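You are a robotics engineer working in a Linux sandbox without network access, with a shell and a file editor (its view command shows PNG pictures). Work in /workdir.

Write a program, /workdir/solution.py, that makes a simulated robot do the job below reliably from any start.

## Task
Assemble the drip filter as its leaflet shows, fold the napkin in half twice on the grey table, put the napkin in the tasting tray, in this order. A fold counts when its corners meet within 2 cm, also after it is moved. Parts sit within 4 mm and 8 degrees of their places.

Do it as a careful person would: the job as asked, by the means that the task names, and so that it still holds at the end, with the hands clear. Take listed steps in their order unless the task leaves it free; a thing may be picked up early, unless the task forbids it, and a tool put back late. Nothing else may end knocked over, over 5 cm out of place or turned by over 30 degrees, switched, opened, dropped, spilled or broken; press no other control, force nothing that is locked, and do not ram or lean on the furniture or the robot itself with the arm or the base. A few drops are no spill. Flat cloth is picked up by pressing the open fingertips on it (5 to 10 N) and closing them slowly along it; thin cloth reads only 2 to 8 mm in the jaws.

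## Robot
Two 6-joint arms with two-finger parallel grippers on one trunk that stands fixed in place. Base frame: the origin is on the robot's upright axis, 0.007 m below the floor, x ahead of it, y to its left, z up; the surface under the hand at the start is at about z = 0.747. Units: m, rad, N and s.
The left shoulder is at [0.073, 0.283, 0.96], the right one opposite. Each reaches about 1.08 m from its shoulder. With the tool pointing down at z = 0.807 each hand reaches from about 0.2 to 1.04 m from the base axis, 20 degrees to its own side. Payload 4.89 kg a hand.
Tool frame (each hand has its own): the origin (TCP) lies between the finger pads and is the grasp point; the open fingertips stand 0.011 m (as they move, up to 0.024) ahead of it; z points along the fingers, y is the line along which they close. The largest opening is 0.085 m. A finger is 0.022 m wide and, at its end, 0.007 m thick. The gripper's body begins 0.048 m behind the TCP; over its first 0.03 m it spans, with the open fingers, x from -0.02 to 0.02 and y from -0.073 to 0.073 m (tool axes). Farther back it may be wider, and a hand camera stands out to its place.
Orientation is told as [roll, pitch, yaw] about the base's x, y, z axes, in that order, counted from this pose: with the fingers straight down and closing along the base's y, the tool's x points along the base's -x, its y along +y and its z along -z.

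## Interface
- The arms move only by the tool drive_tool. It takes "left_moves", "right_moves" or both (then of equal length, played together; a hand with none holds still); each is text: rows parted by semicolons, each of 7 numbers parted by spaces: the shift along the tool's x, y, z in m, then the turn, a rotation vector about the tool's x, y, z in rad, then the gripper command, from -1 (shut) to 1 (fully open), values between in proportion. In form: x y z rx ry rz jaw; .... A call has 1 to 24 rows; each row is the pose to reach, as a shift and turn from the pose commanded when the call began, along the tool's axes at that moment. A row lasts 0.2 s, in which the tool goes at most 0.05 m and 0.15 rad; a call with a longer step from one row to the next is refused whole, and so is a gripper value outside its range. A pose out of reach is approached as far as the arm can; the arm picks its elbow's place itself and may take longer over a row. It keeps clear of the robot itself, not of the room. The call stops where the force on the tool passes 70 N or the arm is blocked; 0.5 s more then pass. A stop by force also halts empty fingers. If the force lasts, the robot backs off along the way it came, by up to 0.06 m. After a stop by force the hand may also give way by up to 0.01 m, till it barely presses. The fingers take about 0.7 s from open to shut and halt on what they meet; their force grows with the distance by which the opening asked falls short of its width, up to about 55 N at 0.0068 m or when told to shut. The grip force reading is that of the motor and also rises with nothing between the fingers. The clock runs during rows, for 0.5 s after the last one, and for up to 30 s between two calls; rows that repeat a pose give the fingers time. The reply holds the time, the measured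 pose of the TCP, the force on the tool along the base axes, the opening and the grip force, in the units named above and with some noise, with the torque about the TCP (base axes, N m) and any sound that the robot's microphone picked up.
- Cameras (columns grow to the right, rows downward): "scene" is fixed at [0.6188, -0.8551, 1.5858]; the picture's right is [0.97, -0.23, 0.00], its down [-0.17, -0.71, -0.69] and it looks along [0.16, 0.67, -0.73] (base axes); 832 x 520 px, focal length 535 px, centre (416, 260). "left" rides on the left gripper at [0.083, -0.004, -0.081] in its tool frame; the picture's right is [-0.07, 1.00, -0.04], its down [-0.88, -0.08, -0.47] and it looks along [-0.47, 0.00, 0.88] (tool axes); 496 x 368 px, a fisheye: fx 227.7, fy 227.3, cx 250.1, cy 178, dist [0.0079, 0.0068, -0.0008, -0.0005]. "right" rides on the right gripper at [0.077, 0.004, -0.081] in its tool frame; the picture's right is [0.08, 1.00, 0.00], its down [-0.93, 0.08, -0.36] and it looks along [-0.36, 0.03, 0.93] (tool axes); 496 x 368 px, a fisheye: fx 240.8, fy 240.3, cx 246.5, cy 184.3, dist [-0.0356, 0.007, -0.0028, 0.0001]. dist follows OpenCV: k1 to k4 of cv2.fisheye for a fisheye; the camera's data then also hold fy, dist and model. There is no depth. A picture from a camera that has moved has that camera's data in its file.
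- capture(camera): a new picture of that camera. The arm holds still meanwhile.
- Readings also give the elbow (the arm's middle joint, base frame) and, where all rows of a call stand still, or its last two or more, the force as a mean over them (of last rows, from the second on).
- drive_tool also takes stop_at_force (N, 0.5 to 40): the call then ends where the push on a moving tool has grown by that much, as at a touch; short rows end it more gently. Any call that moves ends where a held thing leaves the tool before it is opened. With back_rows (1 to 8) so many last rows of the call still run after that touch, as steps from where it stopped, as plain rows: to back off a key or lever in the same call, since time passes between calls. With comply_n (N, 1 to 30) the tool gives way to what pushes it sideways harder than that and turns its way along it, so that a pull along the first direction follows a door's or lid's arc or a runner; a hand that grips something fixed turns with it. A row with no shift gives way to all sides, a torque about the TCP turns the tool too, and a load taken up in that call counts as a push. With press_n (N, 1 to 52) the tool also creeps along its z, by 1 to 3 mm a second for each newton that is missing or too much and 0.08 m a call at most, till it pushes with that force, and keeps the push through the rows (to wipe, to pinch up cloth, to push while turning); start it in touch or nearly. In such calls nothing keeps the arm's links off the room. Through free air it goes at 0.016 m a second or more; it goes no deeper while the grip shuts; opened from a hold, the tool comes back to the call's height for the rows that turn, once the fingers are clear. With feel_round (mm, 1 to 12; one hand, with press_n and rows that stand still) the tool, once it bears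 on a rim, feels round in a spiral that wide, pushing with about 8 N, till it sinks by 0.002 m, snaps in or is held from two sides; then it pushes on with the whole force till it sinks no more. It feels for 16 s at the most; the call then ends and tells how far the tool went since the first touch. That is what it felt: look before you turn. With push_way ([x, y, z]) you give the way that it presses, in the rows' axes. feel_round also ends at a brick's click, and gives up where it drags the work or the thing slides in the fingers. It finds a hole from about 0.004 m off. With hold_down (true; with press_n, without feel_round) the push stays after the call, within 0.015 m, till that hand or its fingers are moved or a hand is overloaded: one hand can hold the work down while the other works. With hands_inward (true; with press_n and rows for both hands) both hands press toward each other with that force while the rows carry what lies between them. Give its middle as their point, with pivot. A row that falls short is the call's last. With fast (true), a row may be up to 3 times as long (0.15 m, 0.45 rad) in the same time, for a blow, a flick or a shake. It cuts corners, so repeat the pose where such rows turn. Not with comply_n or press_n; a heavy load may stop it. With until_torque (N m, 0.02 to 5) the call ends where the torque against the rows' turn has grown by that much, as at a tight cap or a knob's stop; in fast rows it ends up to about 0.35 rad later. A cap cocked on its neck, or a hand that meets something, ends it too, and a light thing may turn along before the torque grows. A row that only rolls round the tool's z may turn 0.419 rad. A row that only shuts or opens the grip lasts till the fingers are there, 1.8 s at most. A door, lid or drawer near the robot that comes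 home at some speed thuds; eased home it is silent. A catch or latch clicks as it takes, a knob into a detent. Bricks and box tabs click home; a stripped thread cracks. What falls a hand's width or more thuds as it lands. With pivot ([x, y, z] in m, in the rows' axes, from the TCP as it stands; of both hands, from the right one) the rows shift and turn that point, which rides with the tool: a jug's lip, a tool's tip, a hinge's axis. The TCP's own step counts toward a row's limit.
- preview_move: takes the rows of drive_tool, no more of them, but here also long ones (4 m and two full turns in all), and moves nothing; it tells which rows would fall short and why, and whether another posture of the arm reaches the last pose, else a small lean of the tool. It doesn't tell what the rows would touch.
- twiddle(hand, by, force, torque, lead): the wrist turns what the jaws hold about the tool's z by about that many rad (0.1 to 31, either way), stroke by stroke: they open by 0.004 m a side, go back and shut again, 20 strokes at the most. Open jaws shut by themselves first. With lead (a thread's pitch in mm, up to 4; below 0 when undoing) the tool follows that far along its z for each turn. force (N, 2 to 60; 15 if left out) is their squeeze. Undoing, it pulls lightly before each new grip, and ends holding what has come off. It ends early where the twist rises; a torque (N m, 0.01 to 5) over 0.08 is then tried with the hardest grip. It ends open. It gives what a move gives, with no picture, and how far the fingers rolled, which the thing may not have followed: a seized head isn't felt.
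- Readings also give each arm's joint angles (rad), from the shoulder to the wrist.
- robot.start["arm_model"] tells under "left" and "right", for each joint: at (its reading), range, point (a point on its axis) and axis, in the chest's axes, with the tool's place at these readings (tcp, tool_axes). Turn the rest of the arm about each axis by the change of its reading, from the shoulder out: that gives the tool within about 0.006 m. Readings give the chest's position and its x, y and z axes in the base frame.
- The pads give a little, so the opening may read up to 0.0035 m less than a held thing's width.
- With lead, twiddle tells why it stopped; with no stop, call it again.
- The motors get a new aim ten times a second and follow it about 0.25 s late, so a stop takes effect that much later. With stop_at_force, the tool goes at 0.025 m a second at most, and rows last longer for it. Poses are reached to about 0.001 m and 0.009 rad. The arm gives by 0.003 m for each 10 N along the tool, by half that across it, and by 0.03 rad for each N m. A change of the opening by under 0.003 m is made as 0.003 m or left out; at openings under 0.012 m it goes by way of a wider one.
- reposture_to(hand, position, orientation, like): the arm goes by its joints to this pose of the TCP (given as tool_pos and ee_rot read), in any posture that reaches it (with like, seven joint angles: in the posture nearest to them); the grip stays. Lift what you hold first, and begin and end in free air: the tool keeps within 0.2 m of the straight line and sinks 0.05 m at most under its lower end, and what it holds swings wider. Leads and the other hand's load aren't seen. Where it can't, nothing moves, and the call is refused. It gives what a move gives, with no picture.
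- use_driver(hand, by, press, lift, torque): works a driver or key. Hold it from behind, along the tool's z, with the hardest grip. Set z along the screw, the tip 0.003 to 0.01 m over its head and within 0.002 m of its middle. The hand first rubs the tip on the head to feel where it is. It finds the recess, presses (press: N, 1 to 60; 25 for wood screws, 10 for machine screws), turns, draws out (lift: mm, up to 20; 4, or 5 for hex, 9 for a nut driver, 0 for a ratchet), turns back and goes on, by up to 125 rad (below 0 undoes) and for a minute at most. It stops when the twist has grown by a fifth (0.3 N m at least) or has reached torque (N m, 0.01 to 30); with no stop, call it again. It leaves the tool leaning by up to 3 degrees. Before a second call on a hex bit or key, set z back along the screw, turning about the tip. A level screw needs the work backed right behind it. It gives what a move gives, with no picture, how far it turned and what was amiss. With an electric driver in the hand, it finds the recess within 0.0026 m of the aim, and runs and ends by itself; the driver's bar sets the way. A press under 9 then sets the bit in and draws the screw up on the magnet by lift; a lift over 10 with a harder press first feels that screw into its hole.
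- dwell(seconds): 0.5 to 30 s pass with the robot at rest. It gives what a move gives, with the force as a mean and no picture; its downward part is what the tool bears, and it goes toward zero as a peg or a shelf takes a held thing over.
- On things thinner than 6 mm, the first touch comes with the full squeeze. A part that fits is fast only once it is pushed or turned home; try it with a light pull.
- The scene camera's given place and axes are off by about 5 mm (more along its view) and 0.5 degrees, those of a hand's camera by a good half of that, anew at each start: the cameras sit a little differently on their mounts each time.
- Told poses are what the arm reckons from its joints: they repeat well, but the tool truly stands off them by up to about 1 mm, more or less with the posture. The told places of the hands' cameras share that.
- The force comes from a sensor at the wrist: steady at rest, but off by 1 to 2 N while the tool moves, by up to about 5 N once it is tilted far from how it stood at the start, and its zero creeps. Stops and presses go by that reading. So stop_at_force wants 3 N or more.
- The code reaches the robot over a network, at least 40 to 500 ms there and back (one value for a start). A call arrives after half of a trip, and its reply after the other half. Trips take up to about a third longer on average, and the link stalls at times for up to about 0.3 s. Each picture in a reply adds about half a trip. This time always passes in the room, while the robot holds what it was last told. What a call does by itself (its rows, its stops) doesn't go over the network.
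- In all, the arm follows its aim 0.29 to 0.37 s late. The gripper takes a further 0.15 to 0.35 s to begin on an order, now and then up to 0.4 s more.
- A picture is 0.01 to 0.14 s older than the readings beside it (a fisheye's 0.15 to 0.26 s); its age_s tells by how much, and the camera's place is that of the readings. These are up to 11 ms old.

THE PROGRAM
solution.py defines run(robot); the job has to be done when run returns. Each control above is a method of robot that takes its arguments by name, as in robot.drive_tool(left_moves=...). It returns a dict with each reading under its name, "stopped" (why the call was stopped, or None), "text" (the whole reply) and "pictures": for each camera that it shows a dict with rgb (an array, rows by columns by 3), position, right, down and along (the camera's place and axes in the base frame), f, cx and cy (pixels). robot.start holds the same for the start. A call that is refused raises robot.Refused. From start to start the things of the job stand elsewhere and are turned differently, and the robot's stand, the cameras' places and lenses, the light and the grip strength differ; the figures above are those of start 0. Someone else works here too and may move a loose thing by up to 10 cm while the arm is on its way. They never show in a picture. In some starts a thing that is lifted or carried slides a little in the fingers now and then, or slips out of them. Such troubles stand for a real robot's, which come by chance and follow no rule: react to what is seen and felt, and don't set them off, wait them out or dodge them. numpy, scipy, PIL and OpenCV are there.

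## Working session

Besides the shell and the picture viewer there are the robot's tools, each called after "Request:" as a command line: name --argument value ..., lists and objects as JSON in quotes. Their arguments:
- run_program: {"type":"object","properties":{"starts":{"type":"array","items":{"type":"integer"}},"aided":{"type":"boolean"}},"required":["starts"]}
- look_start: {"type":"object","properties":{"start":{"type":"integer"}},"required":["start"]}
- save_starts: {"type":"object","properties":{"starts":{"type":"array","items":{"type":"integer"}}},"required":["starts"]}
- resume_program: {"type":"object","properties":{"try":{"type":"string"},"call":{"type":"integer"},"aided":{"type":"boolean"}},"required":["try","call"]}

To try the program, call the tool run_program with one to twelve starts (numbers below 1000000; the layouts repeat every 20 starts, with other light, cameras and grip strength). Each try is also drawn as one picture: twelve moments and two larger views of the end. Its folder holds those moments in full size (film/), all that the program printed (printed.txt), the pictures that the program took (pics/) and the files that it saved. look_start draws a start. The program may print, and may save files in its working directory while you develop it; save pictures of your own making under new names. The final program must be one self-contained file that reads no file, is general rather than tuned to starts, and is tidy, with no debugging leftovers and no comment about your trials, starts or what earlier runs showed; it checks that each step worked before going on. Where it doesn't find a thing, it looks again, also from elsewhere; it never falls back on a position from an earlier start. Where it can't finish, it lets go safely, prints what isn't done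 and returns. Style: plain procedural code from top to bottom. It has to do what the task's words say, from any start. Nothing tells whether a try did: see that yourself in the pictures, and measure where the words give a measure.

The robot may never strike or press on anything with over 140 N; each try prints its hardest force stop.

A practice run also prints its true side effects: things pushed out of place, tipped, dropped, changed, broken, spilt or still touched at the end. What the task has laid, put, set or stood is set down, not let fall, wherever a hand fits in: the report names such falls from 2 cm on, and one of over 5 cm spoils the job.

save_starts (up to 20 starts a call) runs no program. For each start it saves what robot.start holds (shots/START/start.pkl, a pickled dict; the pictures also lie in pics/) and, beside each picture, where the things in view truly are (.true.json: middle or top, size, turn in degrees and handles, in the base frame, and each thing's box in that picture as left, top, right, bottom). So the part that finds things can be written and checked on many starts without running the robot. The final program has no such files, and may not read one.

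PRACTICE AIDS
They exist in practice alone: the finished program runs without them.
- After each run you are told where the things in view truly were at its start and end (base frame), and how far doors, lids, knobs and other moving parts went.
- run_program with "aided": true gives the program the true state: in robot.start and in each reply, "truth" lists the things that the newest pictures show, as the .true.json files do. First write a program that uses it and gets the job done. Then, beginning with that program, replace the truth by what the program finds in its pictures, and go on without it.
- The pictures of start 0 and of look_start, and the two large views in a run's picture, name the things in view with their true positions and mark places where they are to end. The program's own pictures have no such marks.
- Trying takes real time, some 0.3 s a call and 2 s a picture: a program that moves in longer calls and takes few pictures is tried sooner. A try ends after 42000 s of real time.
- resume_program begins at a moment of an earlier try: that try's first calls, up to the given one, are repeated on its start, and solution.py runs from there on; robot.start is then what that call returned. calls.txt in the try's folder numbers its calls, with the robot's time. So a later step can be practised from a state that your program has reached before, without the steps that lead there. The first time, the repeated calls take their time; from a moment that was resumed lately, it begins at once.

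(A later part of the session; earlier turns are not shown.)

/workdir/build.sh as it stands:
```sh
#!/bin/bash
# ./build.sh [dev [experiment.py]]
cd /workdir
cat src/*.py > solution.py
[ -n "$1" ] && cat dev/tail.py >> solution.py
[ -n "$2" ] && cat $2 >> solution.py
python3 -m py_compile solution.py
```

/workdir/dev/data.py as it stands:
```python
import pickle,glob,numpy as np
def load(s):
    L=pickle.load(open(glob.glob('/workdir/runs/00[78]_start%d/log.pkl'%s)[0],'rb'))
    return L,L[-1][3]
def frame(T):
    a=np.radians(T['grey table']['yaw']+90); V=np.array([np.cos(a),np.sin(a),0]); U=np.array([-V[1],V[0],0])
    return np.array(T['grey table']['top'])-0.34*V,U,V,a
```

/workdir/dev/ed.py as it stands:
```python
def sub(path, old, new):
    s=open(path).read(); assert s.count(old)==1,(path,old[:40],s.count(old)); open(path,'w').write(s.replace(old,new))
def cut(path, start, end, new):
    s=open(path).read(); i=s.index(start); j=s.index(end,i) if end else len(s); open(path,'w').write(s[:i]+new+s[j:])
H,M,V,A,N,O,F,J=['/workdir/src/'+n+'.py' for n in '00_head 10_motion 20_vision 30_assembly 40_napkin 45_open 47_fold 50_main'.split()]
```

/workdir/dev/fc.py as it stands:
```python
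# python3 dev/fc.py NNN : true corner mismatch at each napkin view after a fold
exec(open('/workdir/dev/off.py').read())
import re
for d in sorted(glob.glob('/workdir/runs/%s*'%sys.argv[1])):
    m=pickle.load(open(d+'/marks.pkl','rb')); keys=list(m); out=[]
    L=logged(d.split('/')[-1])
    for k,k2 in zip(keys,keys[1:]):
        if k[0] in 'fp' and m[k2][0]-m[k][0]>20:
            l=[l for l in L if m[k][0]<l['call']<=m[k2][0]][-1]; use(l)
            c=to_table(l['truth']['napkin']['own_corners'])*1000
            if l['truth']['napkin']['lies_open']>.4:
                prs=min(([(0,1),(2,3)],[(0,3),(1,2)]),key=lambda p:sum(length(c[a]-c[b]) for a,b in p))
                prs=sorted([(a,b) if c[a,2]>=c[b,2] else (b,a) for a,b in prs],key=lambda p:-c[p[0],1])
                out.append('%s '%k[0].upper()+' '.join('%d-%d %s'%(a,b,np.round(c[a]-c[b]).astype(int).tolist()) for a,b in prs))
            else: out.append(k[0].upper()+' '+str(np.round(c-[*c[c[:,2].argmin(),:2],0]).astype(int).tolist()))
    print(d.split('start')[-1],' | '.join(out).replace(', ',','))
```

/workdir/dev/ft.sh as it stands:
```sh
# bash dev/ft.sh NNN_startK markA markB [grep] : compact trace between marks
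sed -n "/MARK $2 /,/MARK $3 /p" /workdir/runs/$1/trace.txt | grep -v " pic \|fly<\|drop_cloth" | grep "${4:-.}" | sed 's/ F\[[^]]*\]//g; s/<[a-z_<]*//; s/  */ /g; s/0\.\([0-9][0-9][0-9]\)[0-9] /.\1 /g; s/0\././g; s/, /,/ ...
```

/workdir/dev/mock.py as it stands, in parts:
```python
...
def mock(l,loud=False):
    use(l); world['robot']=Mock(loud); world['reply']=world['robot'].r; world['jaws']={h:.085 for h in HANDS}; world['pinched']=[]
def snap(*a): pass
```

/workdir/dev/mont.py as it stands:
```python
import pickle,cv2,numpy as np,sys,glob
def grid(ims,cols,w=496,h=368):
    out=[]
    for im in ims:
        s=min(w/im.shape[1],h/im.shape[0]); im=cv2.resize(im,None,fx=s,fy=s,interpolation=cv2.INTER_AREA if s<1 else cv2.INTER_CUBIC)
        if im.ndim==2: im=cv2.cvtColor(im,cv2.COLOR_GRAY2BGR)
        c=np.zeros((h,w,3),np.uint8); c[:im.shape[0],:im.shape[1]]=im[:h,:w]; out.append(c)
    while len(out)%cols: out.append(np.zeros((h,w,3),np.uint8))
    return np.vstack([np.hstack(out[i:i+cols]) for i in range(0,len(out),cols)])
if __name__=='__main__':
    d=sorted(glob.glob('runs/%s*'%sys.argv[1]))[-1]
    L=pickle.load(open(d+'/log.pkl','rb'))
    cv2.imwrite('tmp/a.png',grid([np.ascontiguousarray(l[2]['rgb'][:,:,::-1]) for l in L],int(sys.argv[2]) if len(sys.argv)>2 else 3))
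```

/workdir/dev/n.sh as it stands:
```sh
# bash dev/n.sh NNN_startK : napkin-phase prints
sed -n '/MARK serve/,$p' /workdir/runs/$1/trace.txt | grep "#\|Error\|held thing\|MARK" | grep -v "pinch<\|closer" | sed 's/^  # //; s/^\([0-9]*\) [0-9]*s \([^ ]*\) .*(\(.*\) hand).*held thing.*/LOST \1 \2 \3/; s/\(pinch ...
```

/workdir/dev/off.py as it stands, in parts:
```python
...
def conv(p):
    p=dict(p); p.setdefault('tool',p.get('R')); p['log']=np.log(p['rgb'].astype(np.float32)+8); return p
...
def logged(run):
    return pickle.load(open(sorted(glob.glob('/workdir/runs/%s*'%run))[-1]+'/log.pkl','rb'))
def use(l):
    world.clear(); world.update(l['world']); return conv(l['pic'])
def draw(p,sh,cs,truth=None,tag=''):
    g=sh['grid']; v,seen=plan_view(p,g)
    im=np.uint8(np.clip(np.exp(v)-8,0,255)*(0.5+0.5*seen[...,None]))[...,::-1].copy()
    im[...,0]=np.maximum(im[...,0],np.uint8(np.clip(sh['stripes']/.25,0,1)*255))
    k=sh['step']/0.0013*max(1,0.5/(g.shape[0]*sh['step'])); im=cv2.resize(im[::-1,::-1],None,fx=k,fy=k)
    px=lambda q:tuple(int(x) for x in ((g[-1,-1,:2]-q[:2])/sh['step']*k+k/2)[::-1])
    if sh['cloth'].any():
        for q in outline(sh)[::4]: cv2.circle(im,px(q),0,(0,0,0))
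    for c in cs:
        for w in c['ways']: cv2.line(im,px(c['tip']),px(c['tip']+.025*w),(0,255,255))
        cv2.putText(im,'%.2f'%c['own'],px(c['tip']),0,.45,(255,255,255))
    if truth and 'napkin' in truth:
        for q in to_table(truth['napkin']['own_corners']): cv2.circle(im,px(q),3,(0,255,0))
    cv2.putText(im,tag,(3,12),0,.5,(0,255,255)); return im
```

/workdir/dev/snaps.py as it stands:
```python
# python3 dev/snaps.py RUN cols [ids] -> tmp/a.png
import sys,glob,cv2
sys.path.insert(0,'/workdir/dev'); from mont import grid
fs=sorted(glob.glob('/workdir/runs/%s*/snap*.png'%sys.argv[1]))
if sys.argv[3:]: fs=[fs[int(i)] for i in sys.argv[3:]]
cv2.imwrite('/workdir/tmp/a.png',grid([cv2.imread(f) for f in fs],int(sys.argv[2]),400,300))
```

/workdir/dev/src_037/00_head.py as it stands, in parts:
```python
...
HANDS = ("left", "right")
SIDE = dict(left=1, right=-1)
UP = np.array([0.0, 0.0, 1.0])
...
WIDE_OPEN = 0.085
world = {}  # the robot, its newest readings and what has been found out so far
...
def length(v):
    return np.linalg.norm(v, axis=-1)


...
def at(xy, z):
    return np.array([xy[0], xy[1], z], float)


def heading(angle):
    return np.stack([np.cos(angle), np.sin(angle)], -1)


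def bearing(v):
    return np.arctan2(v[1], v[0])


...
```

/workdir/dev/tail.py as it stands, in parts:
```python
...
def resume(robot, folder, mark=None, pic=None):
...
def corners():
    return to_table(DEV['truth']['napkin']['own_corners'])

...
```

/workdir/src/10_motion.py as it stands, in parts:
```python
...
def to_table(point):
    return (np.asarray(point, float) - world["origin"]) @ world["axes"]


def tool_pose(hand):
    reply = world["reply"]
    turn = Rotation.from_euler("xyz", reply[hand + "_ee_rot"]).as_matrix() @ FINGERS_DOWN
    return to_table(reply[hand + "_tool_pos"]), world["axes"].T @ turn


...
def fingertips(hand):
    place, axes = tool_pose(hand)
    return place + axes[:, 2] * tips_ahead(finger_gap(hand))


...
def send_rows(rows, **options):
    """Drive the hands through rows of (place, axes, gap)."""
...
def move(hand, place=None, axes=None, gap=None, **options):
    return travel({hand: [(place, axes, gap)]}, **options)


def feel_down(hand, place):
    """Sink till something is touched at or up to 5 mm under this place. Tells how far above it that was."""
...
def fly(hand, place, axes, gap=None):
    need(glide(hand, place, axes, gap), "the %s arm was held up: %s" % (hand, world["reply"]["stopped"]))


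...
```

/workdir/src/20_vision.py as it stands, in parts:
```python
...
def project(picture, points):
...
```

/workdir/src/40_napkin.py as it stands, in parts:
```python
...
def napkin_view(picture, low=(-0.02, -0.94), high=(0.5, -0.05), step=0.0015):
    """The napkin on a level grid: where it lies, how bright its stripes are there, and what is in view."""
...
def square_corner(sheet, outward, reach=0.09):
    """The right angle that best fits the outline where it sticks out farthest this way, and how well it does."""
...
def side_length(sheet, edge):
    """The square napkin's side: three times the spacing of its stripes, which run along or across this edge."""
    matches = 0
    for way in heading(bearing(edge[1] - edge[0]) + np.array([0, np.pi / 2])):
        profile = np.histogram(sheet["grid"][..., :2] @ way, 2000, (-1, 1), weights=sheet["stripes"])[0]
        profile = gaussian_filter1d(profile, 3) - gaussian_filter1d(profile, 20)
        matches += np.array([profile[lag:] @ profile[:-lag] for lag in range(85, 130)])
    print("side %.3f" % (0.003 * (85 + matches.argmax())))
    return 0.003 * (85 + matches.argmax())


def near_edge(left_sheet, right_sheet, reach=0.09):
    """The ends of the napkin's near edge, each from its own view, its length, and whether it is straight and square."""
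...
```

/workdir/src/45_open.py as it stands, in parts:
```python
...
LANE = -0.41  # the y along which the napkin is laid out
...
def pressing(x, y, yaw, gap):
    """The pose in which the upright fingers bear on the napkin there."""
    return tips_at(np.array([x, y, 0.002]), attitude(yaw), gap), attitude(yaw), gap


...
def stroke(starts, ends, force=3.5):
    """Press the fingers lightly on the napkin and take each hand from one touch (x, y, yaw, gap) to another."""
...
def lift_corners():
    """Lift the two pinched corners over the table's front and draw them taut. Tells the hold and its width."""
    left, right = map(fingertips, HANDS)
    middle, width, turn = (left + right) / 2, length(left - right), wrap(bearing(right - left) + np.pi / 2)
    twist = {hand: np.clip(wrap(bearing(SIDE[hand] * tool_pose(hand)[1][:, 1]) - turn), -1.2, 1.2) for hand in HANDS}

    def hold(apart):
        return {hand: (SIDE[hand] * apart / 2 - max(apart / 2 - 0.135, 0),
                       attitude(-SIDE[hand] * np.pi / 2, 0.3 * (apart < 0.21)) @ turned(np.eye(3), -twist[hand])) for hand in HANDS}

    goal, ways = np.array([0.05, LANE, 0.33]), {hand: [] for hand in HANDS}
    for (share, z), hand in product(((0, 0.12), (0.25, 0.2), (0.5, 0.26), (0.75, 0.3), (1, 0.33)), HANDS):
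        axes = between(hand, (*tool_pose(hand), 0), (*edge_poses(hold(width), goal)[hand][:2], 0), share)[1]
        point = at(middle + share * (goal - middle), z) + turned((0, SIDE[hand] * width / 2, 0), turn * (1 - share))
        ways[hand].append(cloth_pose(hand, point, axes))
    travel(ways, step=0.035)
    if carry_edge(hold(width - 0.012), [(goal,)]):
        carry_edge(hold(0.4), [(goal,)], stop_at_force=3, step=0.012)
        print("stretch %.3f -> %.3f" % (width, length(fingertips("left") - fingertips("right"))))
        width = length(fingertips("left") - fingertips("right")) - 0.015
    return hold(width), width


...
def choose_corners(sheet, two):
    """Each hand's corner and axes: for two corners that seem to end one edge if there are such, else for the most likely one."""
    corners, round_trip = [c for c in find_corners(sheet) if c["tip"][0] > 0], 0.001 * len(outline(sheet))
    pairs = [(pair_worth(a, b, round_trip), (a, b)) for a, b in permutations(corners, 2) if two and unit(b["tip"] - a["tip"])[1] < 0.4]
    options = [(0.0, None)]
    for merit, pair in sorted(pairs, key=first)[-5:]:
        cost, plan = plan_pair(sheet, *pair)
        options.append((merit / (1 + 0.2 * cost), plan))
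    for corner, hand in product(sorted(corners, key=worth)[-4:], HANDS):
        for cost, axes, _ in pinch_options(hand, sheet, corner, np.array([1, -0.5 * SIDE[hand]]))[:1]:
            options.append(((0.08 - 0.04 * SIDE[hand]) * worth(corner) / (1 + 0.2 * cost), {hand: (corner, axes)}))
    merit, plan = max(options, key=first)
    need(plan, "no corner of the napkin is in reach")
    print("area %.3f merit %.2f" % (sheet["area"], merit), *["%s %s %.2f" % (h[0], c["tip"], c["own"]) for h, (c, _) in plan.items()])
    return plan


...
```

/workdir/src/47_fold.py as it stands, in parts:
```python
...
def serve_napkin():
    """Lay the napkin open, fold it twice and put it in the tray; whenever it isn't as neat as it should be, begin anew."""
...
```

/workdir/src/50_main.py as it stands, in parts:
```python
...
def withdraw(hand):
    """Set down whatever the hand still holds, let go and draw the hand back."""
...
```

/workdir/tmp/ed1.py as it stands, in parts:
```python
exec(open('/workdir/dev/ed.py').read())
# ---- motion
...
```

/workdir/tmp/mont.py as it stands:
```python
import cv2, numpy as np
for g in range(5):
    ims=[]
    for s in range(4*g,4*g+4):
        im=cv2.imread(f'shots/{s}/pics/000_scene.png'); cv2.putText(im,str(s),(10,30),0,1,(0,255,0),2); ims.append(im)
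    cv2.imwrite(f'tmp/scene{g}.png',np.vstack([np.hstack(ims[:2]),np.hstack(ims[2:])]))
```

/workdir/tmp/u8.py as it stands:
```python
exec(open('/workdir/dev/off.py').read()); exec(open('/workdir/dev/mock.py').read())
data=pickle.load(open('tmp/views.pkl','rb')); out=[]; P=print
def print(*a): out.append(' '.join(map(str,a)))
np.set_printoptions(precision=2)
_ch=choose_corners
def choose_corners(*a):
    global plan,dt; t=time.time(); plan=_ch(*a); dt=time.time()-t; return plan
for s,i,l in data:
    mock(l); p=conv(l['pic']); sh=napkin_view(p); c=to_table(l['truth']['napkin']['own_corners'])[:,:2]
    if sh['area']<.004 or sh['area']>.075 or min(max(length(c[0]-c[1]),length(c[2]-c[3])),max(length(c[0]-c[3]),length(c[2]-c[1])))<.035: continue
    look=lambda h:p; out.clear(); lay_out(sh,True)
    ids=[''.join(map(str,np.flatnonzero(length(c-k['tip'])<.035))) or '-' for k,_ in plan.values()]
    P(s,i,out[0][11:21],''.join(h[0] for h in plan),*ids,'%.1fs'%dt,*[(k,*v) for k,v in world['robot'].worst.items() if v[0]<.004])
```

```bash
cd /workdir && python3 - <<'E'
exec(open('/workdir/dev/ed.py').read())
sub(O,'for cost, axes, _ in pinch_options','for cost, _, axes in pinch_options')
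E
python3 tmp/u8.py | tail -n +14 | tr '\n' ';' | sed 's/merit 0//g'; cat > tmp/t7.py <<'E'
exec(open('/workdir/dev/off.py').read()); exec(open('/workdir/dev/mock.py').read())
L=logged('037_start48'); print([(i,l['where'].split('<')[2:4]) for i,l in enumerate(L) if 55<i<69])
mock(L[56]); seq=iter([56,57,58,59,60,59,60,61,62,63,64,63,64,65,66,67,68])
look=lambda h: conv(L[next(seq)]['pic'])
serve_napkin(); [withdraw(h) for h in HANDS]; print(world['robot'].worst)
E
python3 tmp/t7.py
```

```text
41 36 .10 r 3 3.1s;41 39 .29 rl 3 0 2.4s;43 32 .24 rl 3 - 3.9s;45 31 .55 rl 3 2 3.9s ('room', -0.006, 'drop_clothr');45 50 .07 rl 1 - 3.4s ('room', -0.011, 'drop_clothr');45 52 .81 rl 03 - 3.7s ('room', 0.001, 'drop_clothr');45 55 .22 lr 1 - 3.3s ('room', -0.003, 'drop_clothr');45 61 .13 rl 3 - 4.1s ('room', -0.0, 'drop_clothr');45 67 .09 r 3 2.3s;45 70 .13 rl - - 3.0s ('room', -0.011, 'drop_clothr');45 71 .09 rl - - 1.2s ('room', 0.0, 'drop_clothr');45 74 merit 1.12 rl 1 - 3.8s ('room', 0.001, 'drop_clothr');46 28 .51 rl 3 2 4.0s;46 31 .94 rl 0 3 2.6s;46 32 .43 rl 0 3 2.5s;46 44 .96 rl 13 0 1.8s;46 46 .75 rl 13 0 4.2s;47 30 .13 rl 3 - 4.2s ('room', 0.001, 'drop_clothr');47 33 .14 rl 2 3 3.7s ('room', 0.0, 'drop_clothr');47 34 .10 r 2 3.6s;47 36 .94 rl - 1 4.1s ('room', -0.006, 'drop_clothr');48 31 .47 lr 1 - 2.6s;48 34 .94 rl 3 02 4.0s;48 37 .13 lr - 3 1.1s;48 38 .31 rl 3 - 3.5s;48 41 .30 rl 3 0 2.4s;48 42 .08 r 3 1.9s;48 48 .47 lr 1 0 2.9s ('room', 0.003, 'pinchr');48 51 .25 rl 3 - 3.9s;48 53 merit 1.09 lr - 3 3.7s ('room', 0.001, 'pinchr');48 71 .74 rl 03 - 3.0s;49 46 .13 rl - - 3.1s;49 49 .87 rl - 1 3.6s;49 52 .47 rl 3 0 3.3s;49 55 .44 rl 3 0 3.5s;49 58 .40 rl 3 0 3.2s;50 41 .35 rl - 3 3.4s ('room', -0.005, 'drop_clothr');50 44 .39 rl 3 2 3.9s ('room', 0.0, 'drop_clothr');50 47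 .83 rl 2 1 3.8s ('room', 0.001, 'drop_clothr');50 50 merit 1.12 rl 2 1 1.5s ('room', 0.001, 'drop_clothr');50 52 merit 1.10 rl 2 1 1.3s ('room', 0.001, 'drop_clothr');[(56, ['serve_napkin', 'wrapped']), (57, ['wrapped', 'serve_napkin']), (58, ['wrapped', 'serve_napkin']), (59, ['trailing_edge', 'fold_over']), (60, ['trailing_edge', 'fold_over']), (61, ['serve_napkin', 'wrapped']), (62, ['fold_over', 'wrapped']), (63, ['trailing_edge', 'fold_over']), (64, ['trailing_edge', 'fold_over']), (65, ['serve_napkin', 'wrapped']), (66, ['genexpr>', 'look_for_tray']), (67, ['put_in_tray', 'wrapped']), (68, ['wrapped', 'serve_napkin'])]
edge 0.328 straight 0.995 own 1.00 1.00 [ 0.07324855 -0.28276191] [ 0.11569679 -0.60773932] bulge 0.012
side 0.309
edge 0.330 straight 0.990 own 1.00 1.00 [ 0.07304565 -0.28123598] [ 0.11519078 -0.60870572] bulge 0.014
shut [0.0015, 0.0015]
edge 0.326 straight 1.000 own 1.00 1.00 [ 0.04365627 -0.24009741] [ 0.0424145  -0.56564979] bulge 0.004
edge 0.325 straight 1.000 own 1.00 1.00 [ 0.043137   -0.24065774] [ 0.04404442 -0.56558106] bulge 0.005
sides [0.32295983 0.15877865 0.32406198 0.15757437] of 0.164 0.328 area 0.97
sides [0.15757437 0.32295983 0.15877865 0.32406198] of 0.164 0.328 area 0.97
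edge 0.159 straight 1.000 own 1.00 1.00 [ 0.01588621 -0.28541934] [ 0.01786606 -0.44481137] bulge 0.001
shut [0.0015, 0.0015]
edge 0.168 straight 1.000 own 1.00 1.00 [ 0.04879024 -0.31175534] [ 0.04530017 -0.47974795] bulge 0.003
edge 0.168 straight 1.000 own 1.00 1.00 [ 0.04896472 -0.31175341] [ 0.04527411 -0.47944673] bulge 0.003
sides [0.16175819 0.1589519  0.16372669 0.15821895] of 0.164 0.164 area 0.98
edge 0.162 straight 1.000 own 1.00 1.00 [ 0.01806198 -0.27858371] [ 0.01753944 -0.4402286 ] bulge 0.002
shut [0.0015]
sides [0.16107776 0.1594088  0.16608417 0.16220727] of 0.164 0.164 area 1.00
{'room': (-0.012, 'put_in_trayr'), 'arms': (-0.024, 'grip_edge'), 'spare': (0.018, 'drapel')}
```

```bash
cd /workdir && python3 - <<'E'
exec(open('/workdir/dev/ed.py').read())
sub(O,'''        width = length(fingertips("left") - fingertips("right")) - 0.015''','''        width = min(length(fingertips("left") - fingertips("right")) - 0.015, 0.355)''')
sub(N,'''    matches = 0
''','''    matches, near = 0, abs((sheet["grid"][..., :2] - edge[0]) @ heading(bearing(edge[1] - edge[0]) + np.pi / 2)) < 0.19
''')
sub(N,'weights=sheet["stripes"])','weights=sheet["stripes"] * near)')
E
cat > tmp/u9.py <<'E'
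exec(open('/workdir/dev/off.py').read()); P=print
def print(*a): pass
for s,i,l in pickle.load(open('tmp/views.pkl','rb')):
    p=use(l); sh=napkin_view(p); e,w,st=near_edge(sh,sh)
    if sh['area']>.06: P(s,i,'area %.3f w %.3f %s side %.3f'%(sh['area'],w,st,side_length(sh,e)),end=' | ')
E
python3 tmp/u9.py; grep -h "put_in_tray<wrapped" runs/037_start4[13689]/trace.txt | grep -v "grip_edge\|pic\|fly" | sed 's/C\[\[.*\]\]//; s/put_in.*napkin//' | cut -c1-90; cat > dev/e14.py <<'E'
def experiment(robot):
    resume(robot,'037_start45',mark='fold_over0'); world['pinched']=[]
    serve_napkin()
E
./build.sh dev dev/e14.py
```

```text
40 42 area 0.091 w 0.330 True side 0.312 | 40 44 area 0.095 w 0.327 True side 0.309 | 40 46 area 0.089 w 0.305 True side 0.315 | 40 52 area 0.096 w 0.336 True side 0.327 | 42 49 area 0.086 w 0.321 True side 0.318 | 44 41 area 0.104 w 0.324 True side 0.321 | 44 54 area 0.065 w 0.258 True side 0.312 | 44 59 area 0.092 w 0.333 True side 0.312 | 44 70 area 0.087 w 0.325 True side 0.321 | 54 42 area 0.082 w 0.325 True side 0.318 | 54 50 area 0.065 w 0.324 True side 0.309 | 41 42 area 0.088 w 0.325 True side 0.318 | 43 35 area 0.082 w 0.322 True side 0.300 | 45 34 area 0.098 w 0.313 True side 0.300 | 46 31 area 0.062 w 0.329 False side 0.255 | 46 32 area 0.067 w 0.312 True side 0.297 | 46 49 area 0.082 w 0.327 False side 0.327 | 46 52 area 0.094 w 0.324 True side 0.324 | 47 33 area 0.062 w 0.530 False side 0.288 | 47 34 area 0.062 w 0.220 True side 0.288 | 48 51 area 0.070 w 0.268 True side 0.309 | 48 56 area 0.084 w 0.328 True side 0.309 | 49 61 area 0.077 w 0.309 False side 0.309 | 49 64 area 0.090 w 0.314 True side 0.318 | 341 889s  R [ 0.3099 -0.7278  0.2217] g0.0032 F[-0.4, -1.3, 2.6]  
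342 895s  R [ 0.1895 -0.8312  0.0388] g0.0032 F[0.2, -1.4, 4.2]  
343 897s  R [ 0.1897 -0.8311  0.0459] g0.0224 F[0.1, -1.3, 3.8]  
344 900s  R [ 0.1426 -0.8379  0.1002] g0.0224 F[0.1, -1.6, 4.0]  
282 583s  R [ 0.2451 -0.7653  0.2236] g0.0031 F[0.8, 0.8, 0.3]  
283 588s  R [ 0.0935 -0.8154  0.0396] g0.0031 F[0.4, 0.8, 0.5]  
284 589s  R [ 0.0934 -0.8154  0.0472] g0.0224 F[0.4, 1.3, 0.9]  
285 592s  R [ 0.0458 -0.8108  0.1008] g0.0224 F[1.0, 0.7, 0.8]  
378 911s  R [ 0.1905 -0.6318  0.2198] g0.0028 F[-0.6, 0.0, -1.9]  
379 914s  R [ 0.3113 -0.8567  0.1923] g0.0028 F[-0.5, 0.1, -1.6]  
380 918s  R [ 0.1295 -0.8234  0.0395] g0.0028 F[-0.3, 0.5, -1.7]  
381 920s  R [ 0.1295 -0.8233  0.0466] g0.0221 F[-0.4, 0.5, -2.2]  
382 923s  R [ 0.0825 -0.8155  0.1009] g0.0221 F[0.2, 0.5, -2.5]  
460 1013s  R [ 0.2693 -0.7381  0.2225] g0.0036 F[0.5, 0.9, 0.3]  
461 1018s  R [ 0.1317 -0.8307  0.04  ] g0.0036 F[0.8, 0.7, -0.4]  
462 1019s  R [ 0.1315 -0.8309  0.0475] g0.0215 F[0.8, 1.2, -0.9]  
463 1022s  R [ 0.0846 -0.8324  0.1018] g0.0215 F[0.7, 1.3, -0.8]  
507 1207s  R [ 0.2769 -0.7412  0.221 ] g0.0032 F[0.8, 0.0, -0.9]  
508 1212s  R [ 0.1346 -0.8254  0.0396] g0.0032 F[1.4, -0.3, -0.3]  
509 1214s  R [ 0.1345 -0.8256  0.0468] g0.0223 F[1.5, -0.5, -1.2]  
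510 1216s  R [ 0.0872 -0.8256  0.1013] g0.0223 F[1.3, -0.7, -0.6]  
```

Request:
resume_program --try "037_start45" --call 185 --aided true

```text
start 45: the program ran to its end; ended at 870 s after 163 calls; force stops 0; side effects: none; picture: runs/038_start45/film.png
truly, at the start (base frame, m): coaster middle [0.602, 0.319, 0.756], turned 114.0 degrees; tasting glass middle [0.69, 0.415, 0.79], turned 128.0 degrees; filter plate middle [0.683, 0.179, 0.758], turned 26.0 degrees; filter cup middle [0.768, 0.418, 0.775], turned -101.0 degrees; filter press middle [0.568, 0.4, 0.77], turned -44.0 degrees; filter lid middle [0.803, 0.261, 0.764], turned -121.0 degrees; napkin middle [0.875, 0.005, 0.767], its own corners [[0.826, 0.039, 0.75], [0.861, 0.069, 0.797], [0.982, 0.086, 0.75], [0.85, -0.127, 0.75]], 31% lying open; grey table top [0.93, 0.061, 0.749], turned -80.0 degrees; tasting tray top [0.871, -0.288, 0.754], turned -82.0 degrees; tower lid middle [0.576, 0.548, 0.763], turned -49.0 degrees; water vessel middle [0.613, 0.656, 0.786], turned -80.0 degrees; drip spreader middle [0.683, 0.621, 0.758], turned -130.0 degrees; coffee cylinder middle [0.808, 0.561, 0.776], turned -88.0 degrees; ceramic filter middle [0.687, 0.697, 0.787], turned -41.0 degrees; knurled dome nut middle [0.495, 0.703, 0.76], turned -25.0 degrees; drip flask middle [0.793, 0.702, 0.782], turned -40.0 degrees
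truly, at the end (base frame, m): coaster middle [0.802, 0.437, 0.756], turned 137.0 degrees; tasting glass middle [0.801, 0.437, 0.796], turned 130.0 degrees; filter plate middle [0.801, 0.436, 0.839], turned 49.0 degrees; filter cup middle [0.801, 0.437, 0.865], turned -99.0 degrees; filter lid middle [0.801, 0.437, 0.899], turned -107.0 degrees; napkin middle [0.866, -0.291, 0.761], its own corners [[0.8, -0.379, 0.755], [0.798, -0.377, 0.766], [0.801, -0.382, 0.768], [0.795, -0.371, 0.759]], 25% lying open; grey table top [0.93, 0.061, 0.749], turned -80.0 degrees; tasting tray top [0.871, -0.288, 0.754], turned -82.0 degrees; tasting tray middle [0.871, -0.288, 0.764], turned -82.0 degrees; tower lid middle [0.576, 0.548, 0.763], turned -49.0 degrees; water vessel middle [0.613, 0.656, 0.786], turned -80.0 degrees; knurled dome nut middle [0.495, 0.703, 0.76], turned -25.0 degrees; tower pillar middle [0.538, 0.748, 0.779], turned -68.0 degrees; drip spreader middle [0.683, 0.621, 0.758], turned -130.0 degrees; ceramic filter middle [0.687, 0.697, 0.787], turned -41.0 degrees; knurled dome nut middle [0.484, 0.791, 0.76], turned -72.0 degrees
```

```bash
cd /workdir; r=$(ls runs | tail -1); bash dev/n.sh $r; python3 dev/fq.py 038; python3 dev/fc.py 038; bash dev/ft.sh $r fold_over0 fold_over1
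```

```text
serve_napkin0 186;edge .313 straight .999 own 1.00 .84 ;side .300;
fold_over0 188;edge .324 straight 1.000 own 1.00 .78 ;edge .325 straight .999 own 1.00 .84 ;side .312;
fold_over1 204;edge .322 straight .996 own 1.00 1.00 ;shut [.001, .001];edge .326 straight .991 own .95 1.00 ;edge .326 straight .998 own 1.00 1.00 ;side .309;
fold_over2 245;edge .330 straight .998 own 1.00 1.00 ;shut [.001, .001];edge .318 straight .999 own .97 .83 ;edge .329 straight .980 own .98 .86 ;sides [.320 .161 .331 .158] of .163 .326 area .99;sides [.158 .320 .161 .331] of .163 .326 area .99;
fold_over3 288;edge .163 straight 1.000 own 1.00 1.00 ;shut [.002, .002];edge .151 straight .997 own .94 .98 ;edge .148 straight .994 own 1.00 1.00 ;sides [.164 .160 .166 .156] of .163 .163 area 1.00;
put_in_tray0 324;edge .168 straight 1.000 own 1.00 1.00 ;shut [.002];sides [.167 .162 .168 .161] of .163 .163 area 1.04;
end 348;
038_start45 held .330 trail .329 st .980 own .98 .86 x 43 skew -16 off -16 z [1,17] moved [[0,0],[-11,-2]] err [[-3,-5,1],[23,-6,-9]] seen [[2,-1],[6,-12]]
038_start45 held .163 trail .148 st .994 own 1.00 1.00 x 43 skew -3 off +0 z [4,2] moved [[-3,-3],[-4,-10]] err [[-2,-7,5],[-4,-1,9]]
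45 F 1-2 [317,40,23] 0-3 [172,51,9] | F 2-1 [-4,-4,1] 0-3 [-16,7,15] | F [[0,0,1],[-8,3,9],[-4,-1,10],[-6,9,4]] | P [[0,0,6],[-2,2,17],[0,-3,19],[-4,9,10]]
MARK fold_over0 188 [[67,-572,18],[62,-264,1],[372,-246,3],[370,-565,5]]
191 feel_down L [ .117 -.318 .0256] g.014 C[[67,-572,18],[63,-263,2],[372,-246,3],[370,-565,5]] touch
192 stroke L [ .096 -.300 .0176] g.070 C[[45,-556,17],[37,-234,5],[353,-228,3],[348,-546,5]] 
193 stroke L [ .096 -.3 .0654] g.069 C[[40,-551,17],[35,-235,2],[348,-223,3],[345,-543,5]] 
195 feel_down R [ .114 -.526 .0256] g.013 C[[43,-551,18],[35,-235,2],[348,-223,3],[345,-543,5]] touch
196 stroke R [ .094 -.545 .0176] g.070 C[[13,-571,18],[26,-249,2],[334,-253,3],[322,-571,5]] 
197 stroke R [ .094 -.545 .0651] g.070 C[[14,-569,18],[26,-250,2],[334,-253,3],[321,-571,6]] 
 # edge .324 straight 1.000 own 1.00 .78 [ .028 -.2514] [ .010 -.5752] bulge .006
 # edge .325 straight .999 own 1.00 .84 [ .026 -.2537] [ .010 -.5781] bulge .006
 # side .312
MARK fold_over1 204 [[14,-569,18],[26,-250,2],[334,-253,3],[321,-571,6]]
```

```bash
cd /workdir
cat > dev/e15.py <<'E'
def experiment(robot):
    resume(robot,'037_start45',mark='fold_over0'); world['pinched']=[]
    c=corners()[0]
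    def show(tag): print(tag, np.round(corners()*1000).astype(int).tolist())
    place,axes,gap=pressing(c[0]+.04,c[1]+.03,0,WIDE_OPEN)
    fly('right',place+.06*UP,axes,gap); snap('before','right')
    # dab on the tip
    p,a,g=pressing(c[0]+.006,c[1]+.006,-np.pi/4,0.0)
    fly('right',p+.035*UP,a,g); feel_down('right',p); show('touch')
    send_rows({'right':[(*tool_pose('right'),0.0)]*4},press_n=10); show('press')
    move('right',p+.04*UP); show('after dab')
    fly('right',place+.06*UP,axes,gap); snap('dab','right')
    # pinned stroke along the edge
    p,a,g=pressing(c[0]+.03,c[1]+.26,0,0.02)
    fly('left',p+.025*UP,a,g); feel_down('left',p)
    send_rows({'left':[(*tool_pose('left'),0.02)]*2},press_n=10,hold_down=True)
    stroke(dict(right=(c[0]+.012,c[1]+.1,0,0.0)),dict(right=(c[0]+.008,c[1]-.02,0,0.0)),force=2); show('stroke')
    fly('right',place+.06*UP,axes,gap); snap('stroke','right')
    stroke(dict(right=(c[0]+.035,c[1]+.1,0,0.0)),dict(right=(c[0]+.03,c[1]-.02,0,0.0)),force=2); show('stroke')
    fly('right',place+.06*UP,axes,gap); snap('stroke2','right')
    move('left',tool_pose('left')[0]+.05*UP); show('end')
E
./build.sh dev dev/e15.py
```

```text
(no output)
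```

Request:
resume_program --try "037_start45" --call 185 --aided true

```text
start 45: the program ran to its end; ended at 493 s after 25 calls; force stops 0; side effects: none; picture: runs/039_start45/film.png
truly, at the start (base frame, m): coaster middle [0.602, 0.319, 0.756], turned 114.0 degrees; tasting glass middle [0.69, 0.415, 0.79], turned 128.0 degrees; filter plate middle [0.683, 0.179, 0.758], turned 26.0 degrees; filter cup middle [0.768, 0.418, 0.775], turned -101.0 degrees; filter press middle [0.568, 0.4, 0.77], turned -44.0 degrees; filter lid middle [0.803, 0.261, 0.764], turned -121.0 degrees; napkin middle [0.875, 0.005, 0.767], its own corners [[0.826, 0.039, 0.75], [0.861, 0.069, 0.797], [0.982, 0.086, 0.75], [0.85, -0.127, 0.75]], 31% lying open; grey table top [0.93, 0.061, 0.749], turned -80.0 degrees; tasting tray top [0.871, -0.288, 0.754], turned -82.0 degrees; tower lid middle [0.576, 0.548, 0.763], turned -49.0 degrees; water vessel middle [0.613, 0.656, 0.786], turned -80.0 degrees; drip spreader middle [0.683, 0.621, 0.758], turned -130.0 degrees; coffee cylinder middle [0.808, 0.561, 0.776], turned -88.0 degrees; ceramic filter middle [0.687, 0.697, 0.787], turned -41.0 degrees; knurled dome nut middle [0.495, 0.703, 0.76], turned -25.0 degrees; drip flask middle [0.793, 0.702, 0.782], turned -40.0 degrees
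truly, at the end (base frame, m): coaster middle [0.802, 0.437, 0.756], turned 137.0 degrees; tasting glass middle [0.801, 0.437, 0.796], turned 130.0 degrees; filter plate middle [0.801, 0.436, 0.839], turned 49.0 degrees; filter cup middle [0.801, 0.437, 0.865], turned -99.0 degrees; filter lid middle [0.801, 0.437, 0.899], turned -107.0 degrees; napkin middle [0.79, 0.074, 0.753], its own corners [[0.665, -0.109, 0.762], [0.612, 0.208, 0.753], [0.904, 0.268, 0.751], [0.968, -0.045, 0.754]], 89% lying open; grey table top [0.93, 0.061, 0.749], turned -80.0 degrees; tasting tray top [0.871, -0.288, 0.754], turned -82.0 degrees; tasting tray middle [0.871, -0.288, 0.764], turned -82.0 degrees; tower lid middle [0.576, 0.548, 0.763], turned -49.0 degrees; coffee cylinder middle [0.808, 0.561, 0.776], turned -88.0 degrees
```

```bash
cd /workdir; grep -v "fly" runs/039_start45/trace.txt | sed 's/  */ /g; s/, /,/g' | cut -c1-190; python3 dev/snaps.py 039 2
```

```text
186 435s resume<experiment L [-0.0376 0.0312 0.311 ] g0.0836 F[0.5,-0.2,0.1] R [ 0.1467 -0.4557 0.3607] g0.0851 F[0.1,0.6,-0.7] 
188 pic 0 right snap<experiment
 # before 188 [[67,-572,18],[62,-264,1],[372,-246,3],[370,-565,5]] 0.89 top 18
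190 446s feel_down<experiment R [ 0.0735 -0.5659 0.0254] g0.0000 F[0.1,0.8,0.7] stopped in row 14 (right hand): the force on the tool changed by as much as was asked; the commanded pose now 
 # touch [[58,-575,0],[62,-264,1],[372,-246,3],[370,-565,5]]
191 448s experiment R [ 0.0737 -0.5658 0.0252] g0.0000 F[-0.5,-0.1,10.2] 
 # press [[60,-574,0],[62,-264,1],[372,-246,3],[370,-565,5]]
192 449s experiment R [ 0.073 -0.5661 0.0611] g0.0000 F[-0.3,0.7,-0.6] 
 # after dab [[63,-572,15],[62,-264,1],[372,-246,3],[370,-565,5]]
194 pic 0 right snap<experiment
 # dab 194 [[63,-572,15],[62,-264,1],[372,-246,3],[370,-565,5]] 0.89 top 15
196 461s feel_down<experiment L [ 0.0977 -0.3119 0.0258] g0.0205 F[-0.1,-0.5,1.7] stopped in row 10 (left hand): the force on the tool changed by as much as was asked; the commanded pose now
197 462s experiment L [ 0.0977 -0.312 0.0256] g0.0205 F[-1.7,0.2,9.7] 
199 468s feel_down<stroke<experiment R [ 0.0797 -0.4727 0.0253] g0.0000 F[0.0,0.6,0.7] stopped in row 11 (right hand): the force on the tool changed by as much as was asked; the commanded po
200 473s stroke<experiment R [ 0.0749 -0.5914 0.0251] g0.0000 F[0.3,3.1,2.1] 
201 474s stroke<experiment R [ 0.0745 -0.5918 0.0746] g0.0000 F[-0.1,0.3,-1.0] 
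 # stroke [[63,-594,11],[64,-263,6],[365,-249,2],[373,-565,5]]
203 pic 0 right snap<experiment
 # stroke 203 [[63,-594,11],[64,-263,6],[365,-249,2],[373,-565,5]] 0.9 top 15
205 482s feel_down<stroke<experiment R [ 0.1019 -0.4724 0.0251] g0.0000 F[-0.1,0.0,0.6] stopped in row 11 (right hand): the force on the tool changed by as much as was asked; the commanded p
206 487s stroke<experiment R [ 0.097 -0.5922 0.0251] g0.0000 F[-0.7,2.7,3.1] 
207 488s stroke<experiment R [ 0.0967 -0.592 0.0749] g0.0000 F[0.3,0.0,-0.8] 
 # stroke [[59,-589,13],[66,-263,9],[361,-260,2],[369,-579,5]]
209 pic 0 right snap<experiment
 # stroke2 209 [[59,-589,13],[66,-263,9],[361,-260,2],[369,-579,5]] 0.89 top 19
210 493s experiment L [ 0.0968 -0.3121 0.0709] g0.0205 F[0.8,-0.1,-0.2] 
 # end [[59,-589,13],[63,-268,4],[361,-260,2],[369,-579,5]]
MARK end 210 [[59,-589,13],[63,-268,4],[361,-260,2],[369,-579,5]]
cpu 0
```

View /workdir/tmp/a.png

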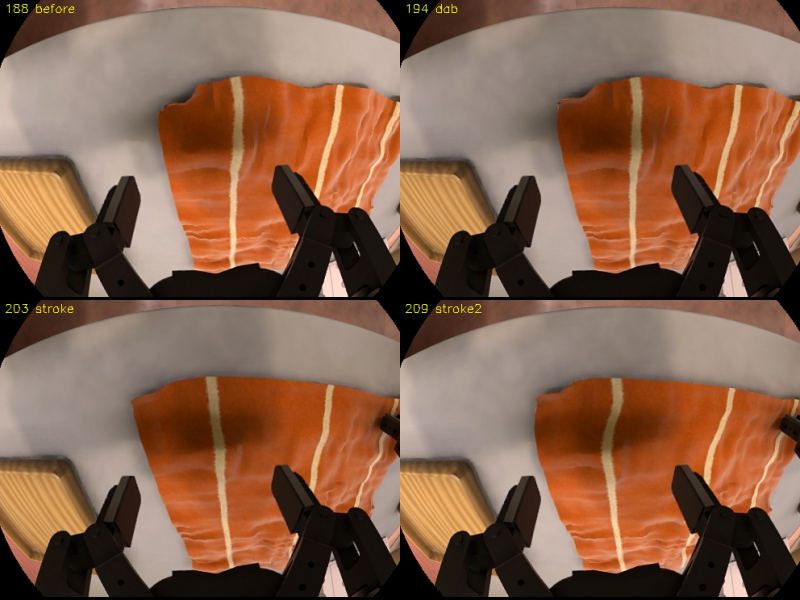

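```bash
cd /workdir; cat > tmp/u10.py <<'E'
exec(open('/workdir/dev/off.py').read())
ims=[]
for d in sorted(glob.glob('/workdir/runs/03[78]*')):
    for i,l in enumerate(logged(d.split('/')[-1])):
        if 'trailing' not in l['where']: continue
        p=use(l); h=p['hand']; c=to_table(l['truth']['napkin']['own_corners']); lo=c[np.argsort(c[:,2])[:2]]
        if length(lo[0]-lo[1])<.1 and abs(lo[0,1]-(LANE+SIDE[h]*.08))>.05: continue
        sh=napkin_view(p,(-0.02,-0.68),(0.2,-0.15),0.001); k=square_corner(sh,SIDE[h]*.75*np.pi)
        u=project(p,at(k['tip'],.007)).astype(int); im=cv2.resize(np.ascontiguousarray(p['rgb'][u[1]-22:u[1]+48,u[0]-35+10*SIDE[h]:u[0]+35+10*SIDE[h],::-1]),None,fx=3.5,fy=3.5,interpolation=cv2.INTER_CUBIC)
        px=lambda q:tuple(((project(p,q)-u+(35.5-10*SIDE[h],22.5))*3.5).astype(int))
        cv2.drawMarker(im,px(at(k['tip'],.007)),(0,255,255),0,8)
        lo=[q for q in lo if length(q[:2]-k['tip'])<.06]
        for q in lo: cv2.circle(im,px(q),3,(0,255,0),-1); cv2.line(im,px(q),px(at(q,0)),(0,255,0))
        cv2.putText(im,'%s %d z%s'%(d[-11:-8]+d[-2:],i,[int(q[2]*1000) for q in lo]),(3,12),0,.45,(0,0,0)); ims.append(im)
cv2.imwrite('tmp/a.png',montage(ims,7,245,245))
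E
python3 tmp/u10.py; bash dev/ft.sh 038_start45 fold_over2 put_in_tray0 "trailing\|lay_edge\|edge 0" | grep -v "^[0-9]* carry_edge L \[ .0[34]"
```

```text
 # edge .330 straight .998 own 1.00 1.00 [ .029 -.2934] [ .098 -.6161] bulge .005
274 carry_edge L [ .160 -.268 .1347] g.001 R [ .160 -.552 .1333] g.001 C[[46,-579,17],[33,-261,1],[160,-250,128],[160,-571,126]] 
 # edge .318 straight .999 own .97 .83 [ .033 -.2645] [ .033 -.582 ] bulge .004
277 carry_edge L [ .128 -.281 .1092] g.001 R [ .128 -.565 .11 ] g.001 C[[45,-579,17],[33,-261,1],[129,-263,103],[128,-583,102]] 
 # edge .329 straight .980 own .98 .86 [ .035 -.2622] [ .050 -.5908] bulge .016
280 lay_edge_on L [ .038 -.284 .0289] g.001 R [ .052 -.567 .0285] g.001 C[[43,-580,18],[33,-261,3],[42,-267,25],[59,-585,24]] 
281 lay_edge_on L [ .013 -.286 .0418] g.025 R [ .026 -.568 .0413] g.024 C[[34,-581,11],[33,-261,1],[30,-266,2],[57,-587,2]] 
 # edge .163 straight 1.000 own 1.00 1.00 [ .019 -.2825] [ .018 -.4451] bulge .002
309 carry_edge L [ .160 -.342 .1363] g.002 R [ .159 -.470 .1331] g.002 C[[53,-481,2],[160,-487,135],[160,-492,132],[46,-478,4]] 
 # edge .151 straight .997 own .94 .98 [ .043 -.3332] [ .043 -.4846] bulge .005
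312 carry_edge L [ .138 -.342 .1112] g.002 R [ .138 -.468 .1098] g.002 C[[53,-481,2],[138,-485,112],[139,-490,108],[46,-478,4]] 
 # edge .148 straight .994 own 1.00 1.00 [ .041 -.3356] [ .044 -.4834] bulge .003
315 lay_edge_on L [ .045 -.342 .0292] g.002 R [ .050 -.469 .0287] g.002 C[[52,-488,1],[49,-486,29],[51,-490,28],[47,-480,4]] 
316 lay_edge_on L [ .015 -.345 .0425] g.024 R [ .020 -.470 .0417] g.024 C[[49,-491,1],[41,-488,9],[45,-492,10],[43,-481,4]] 
```

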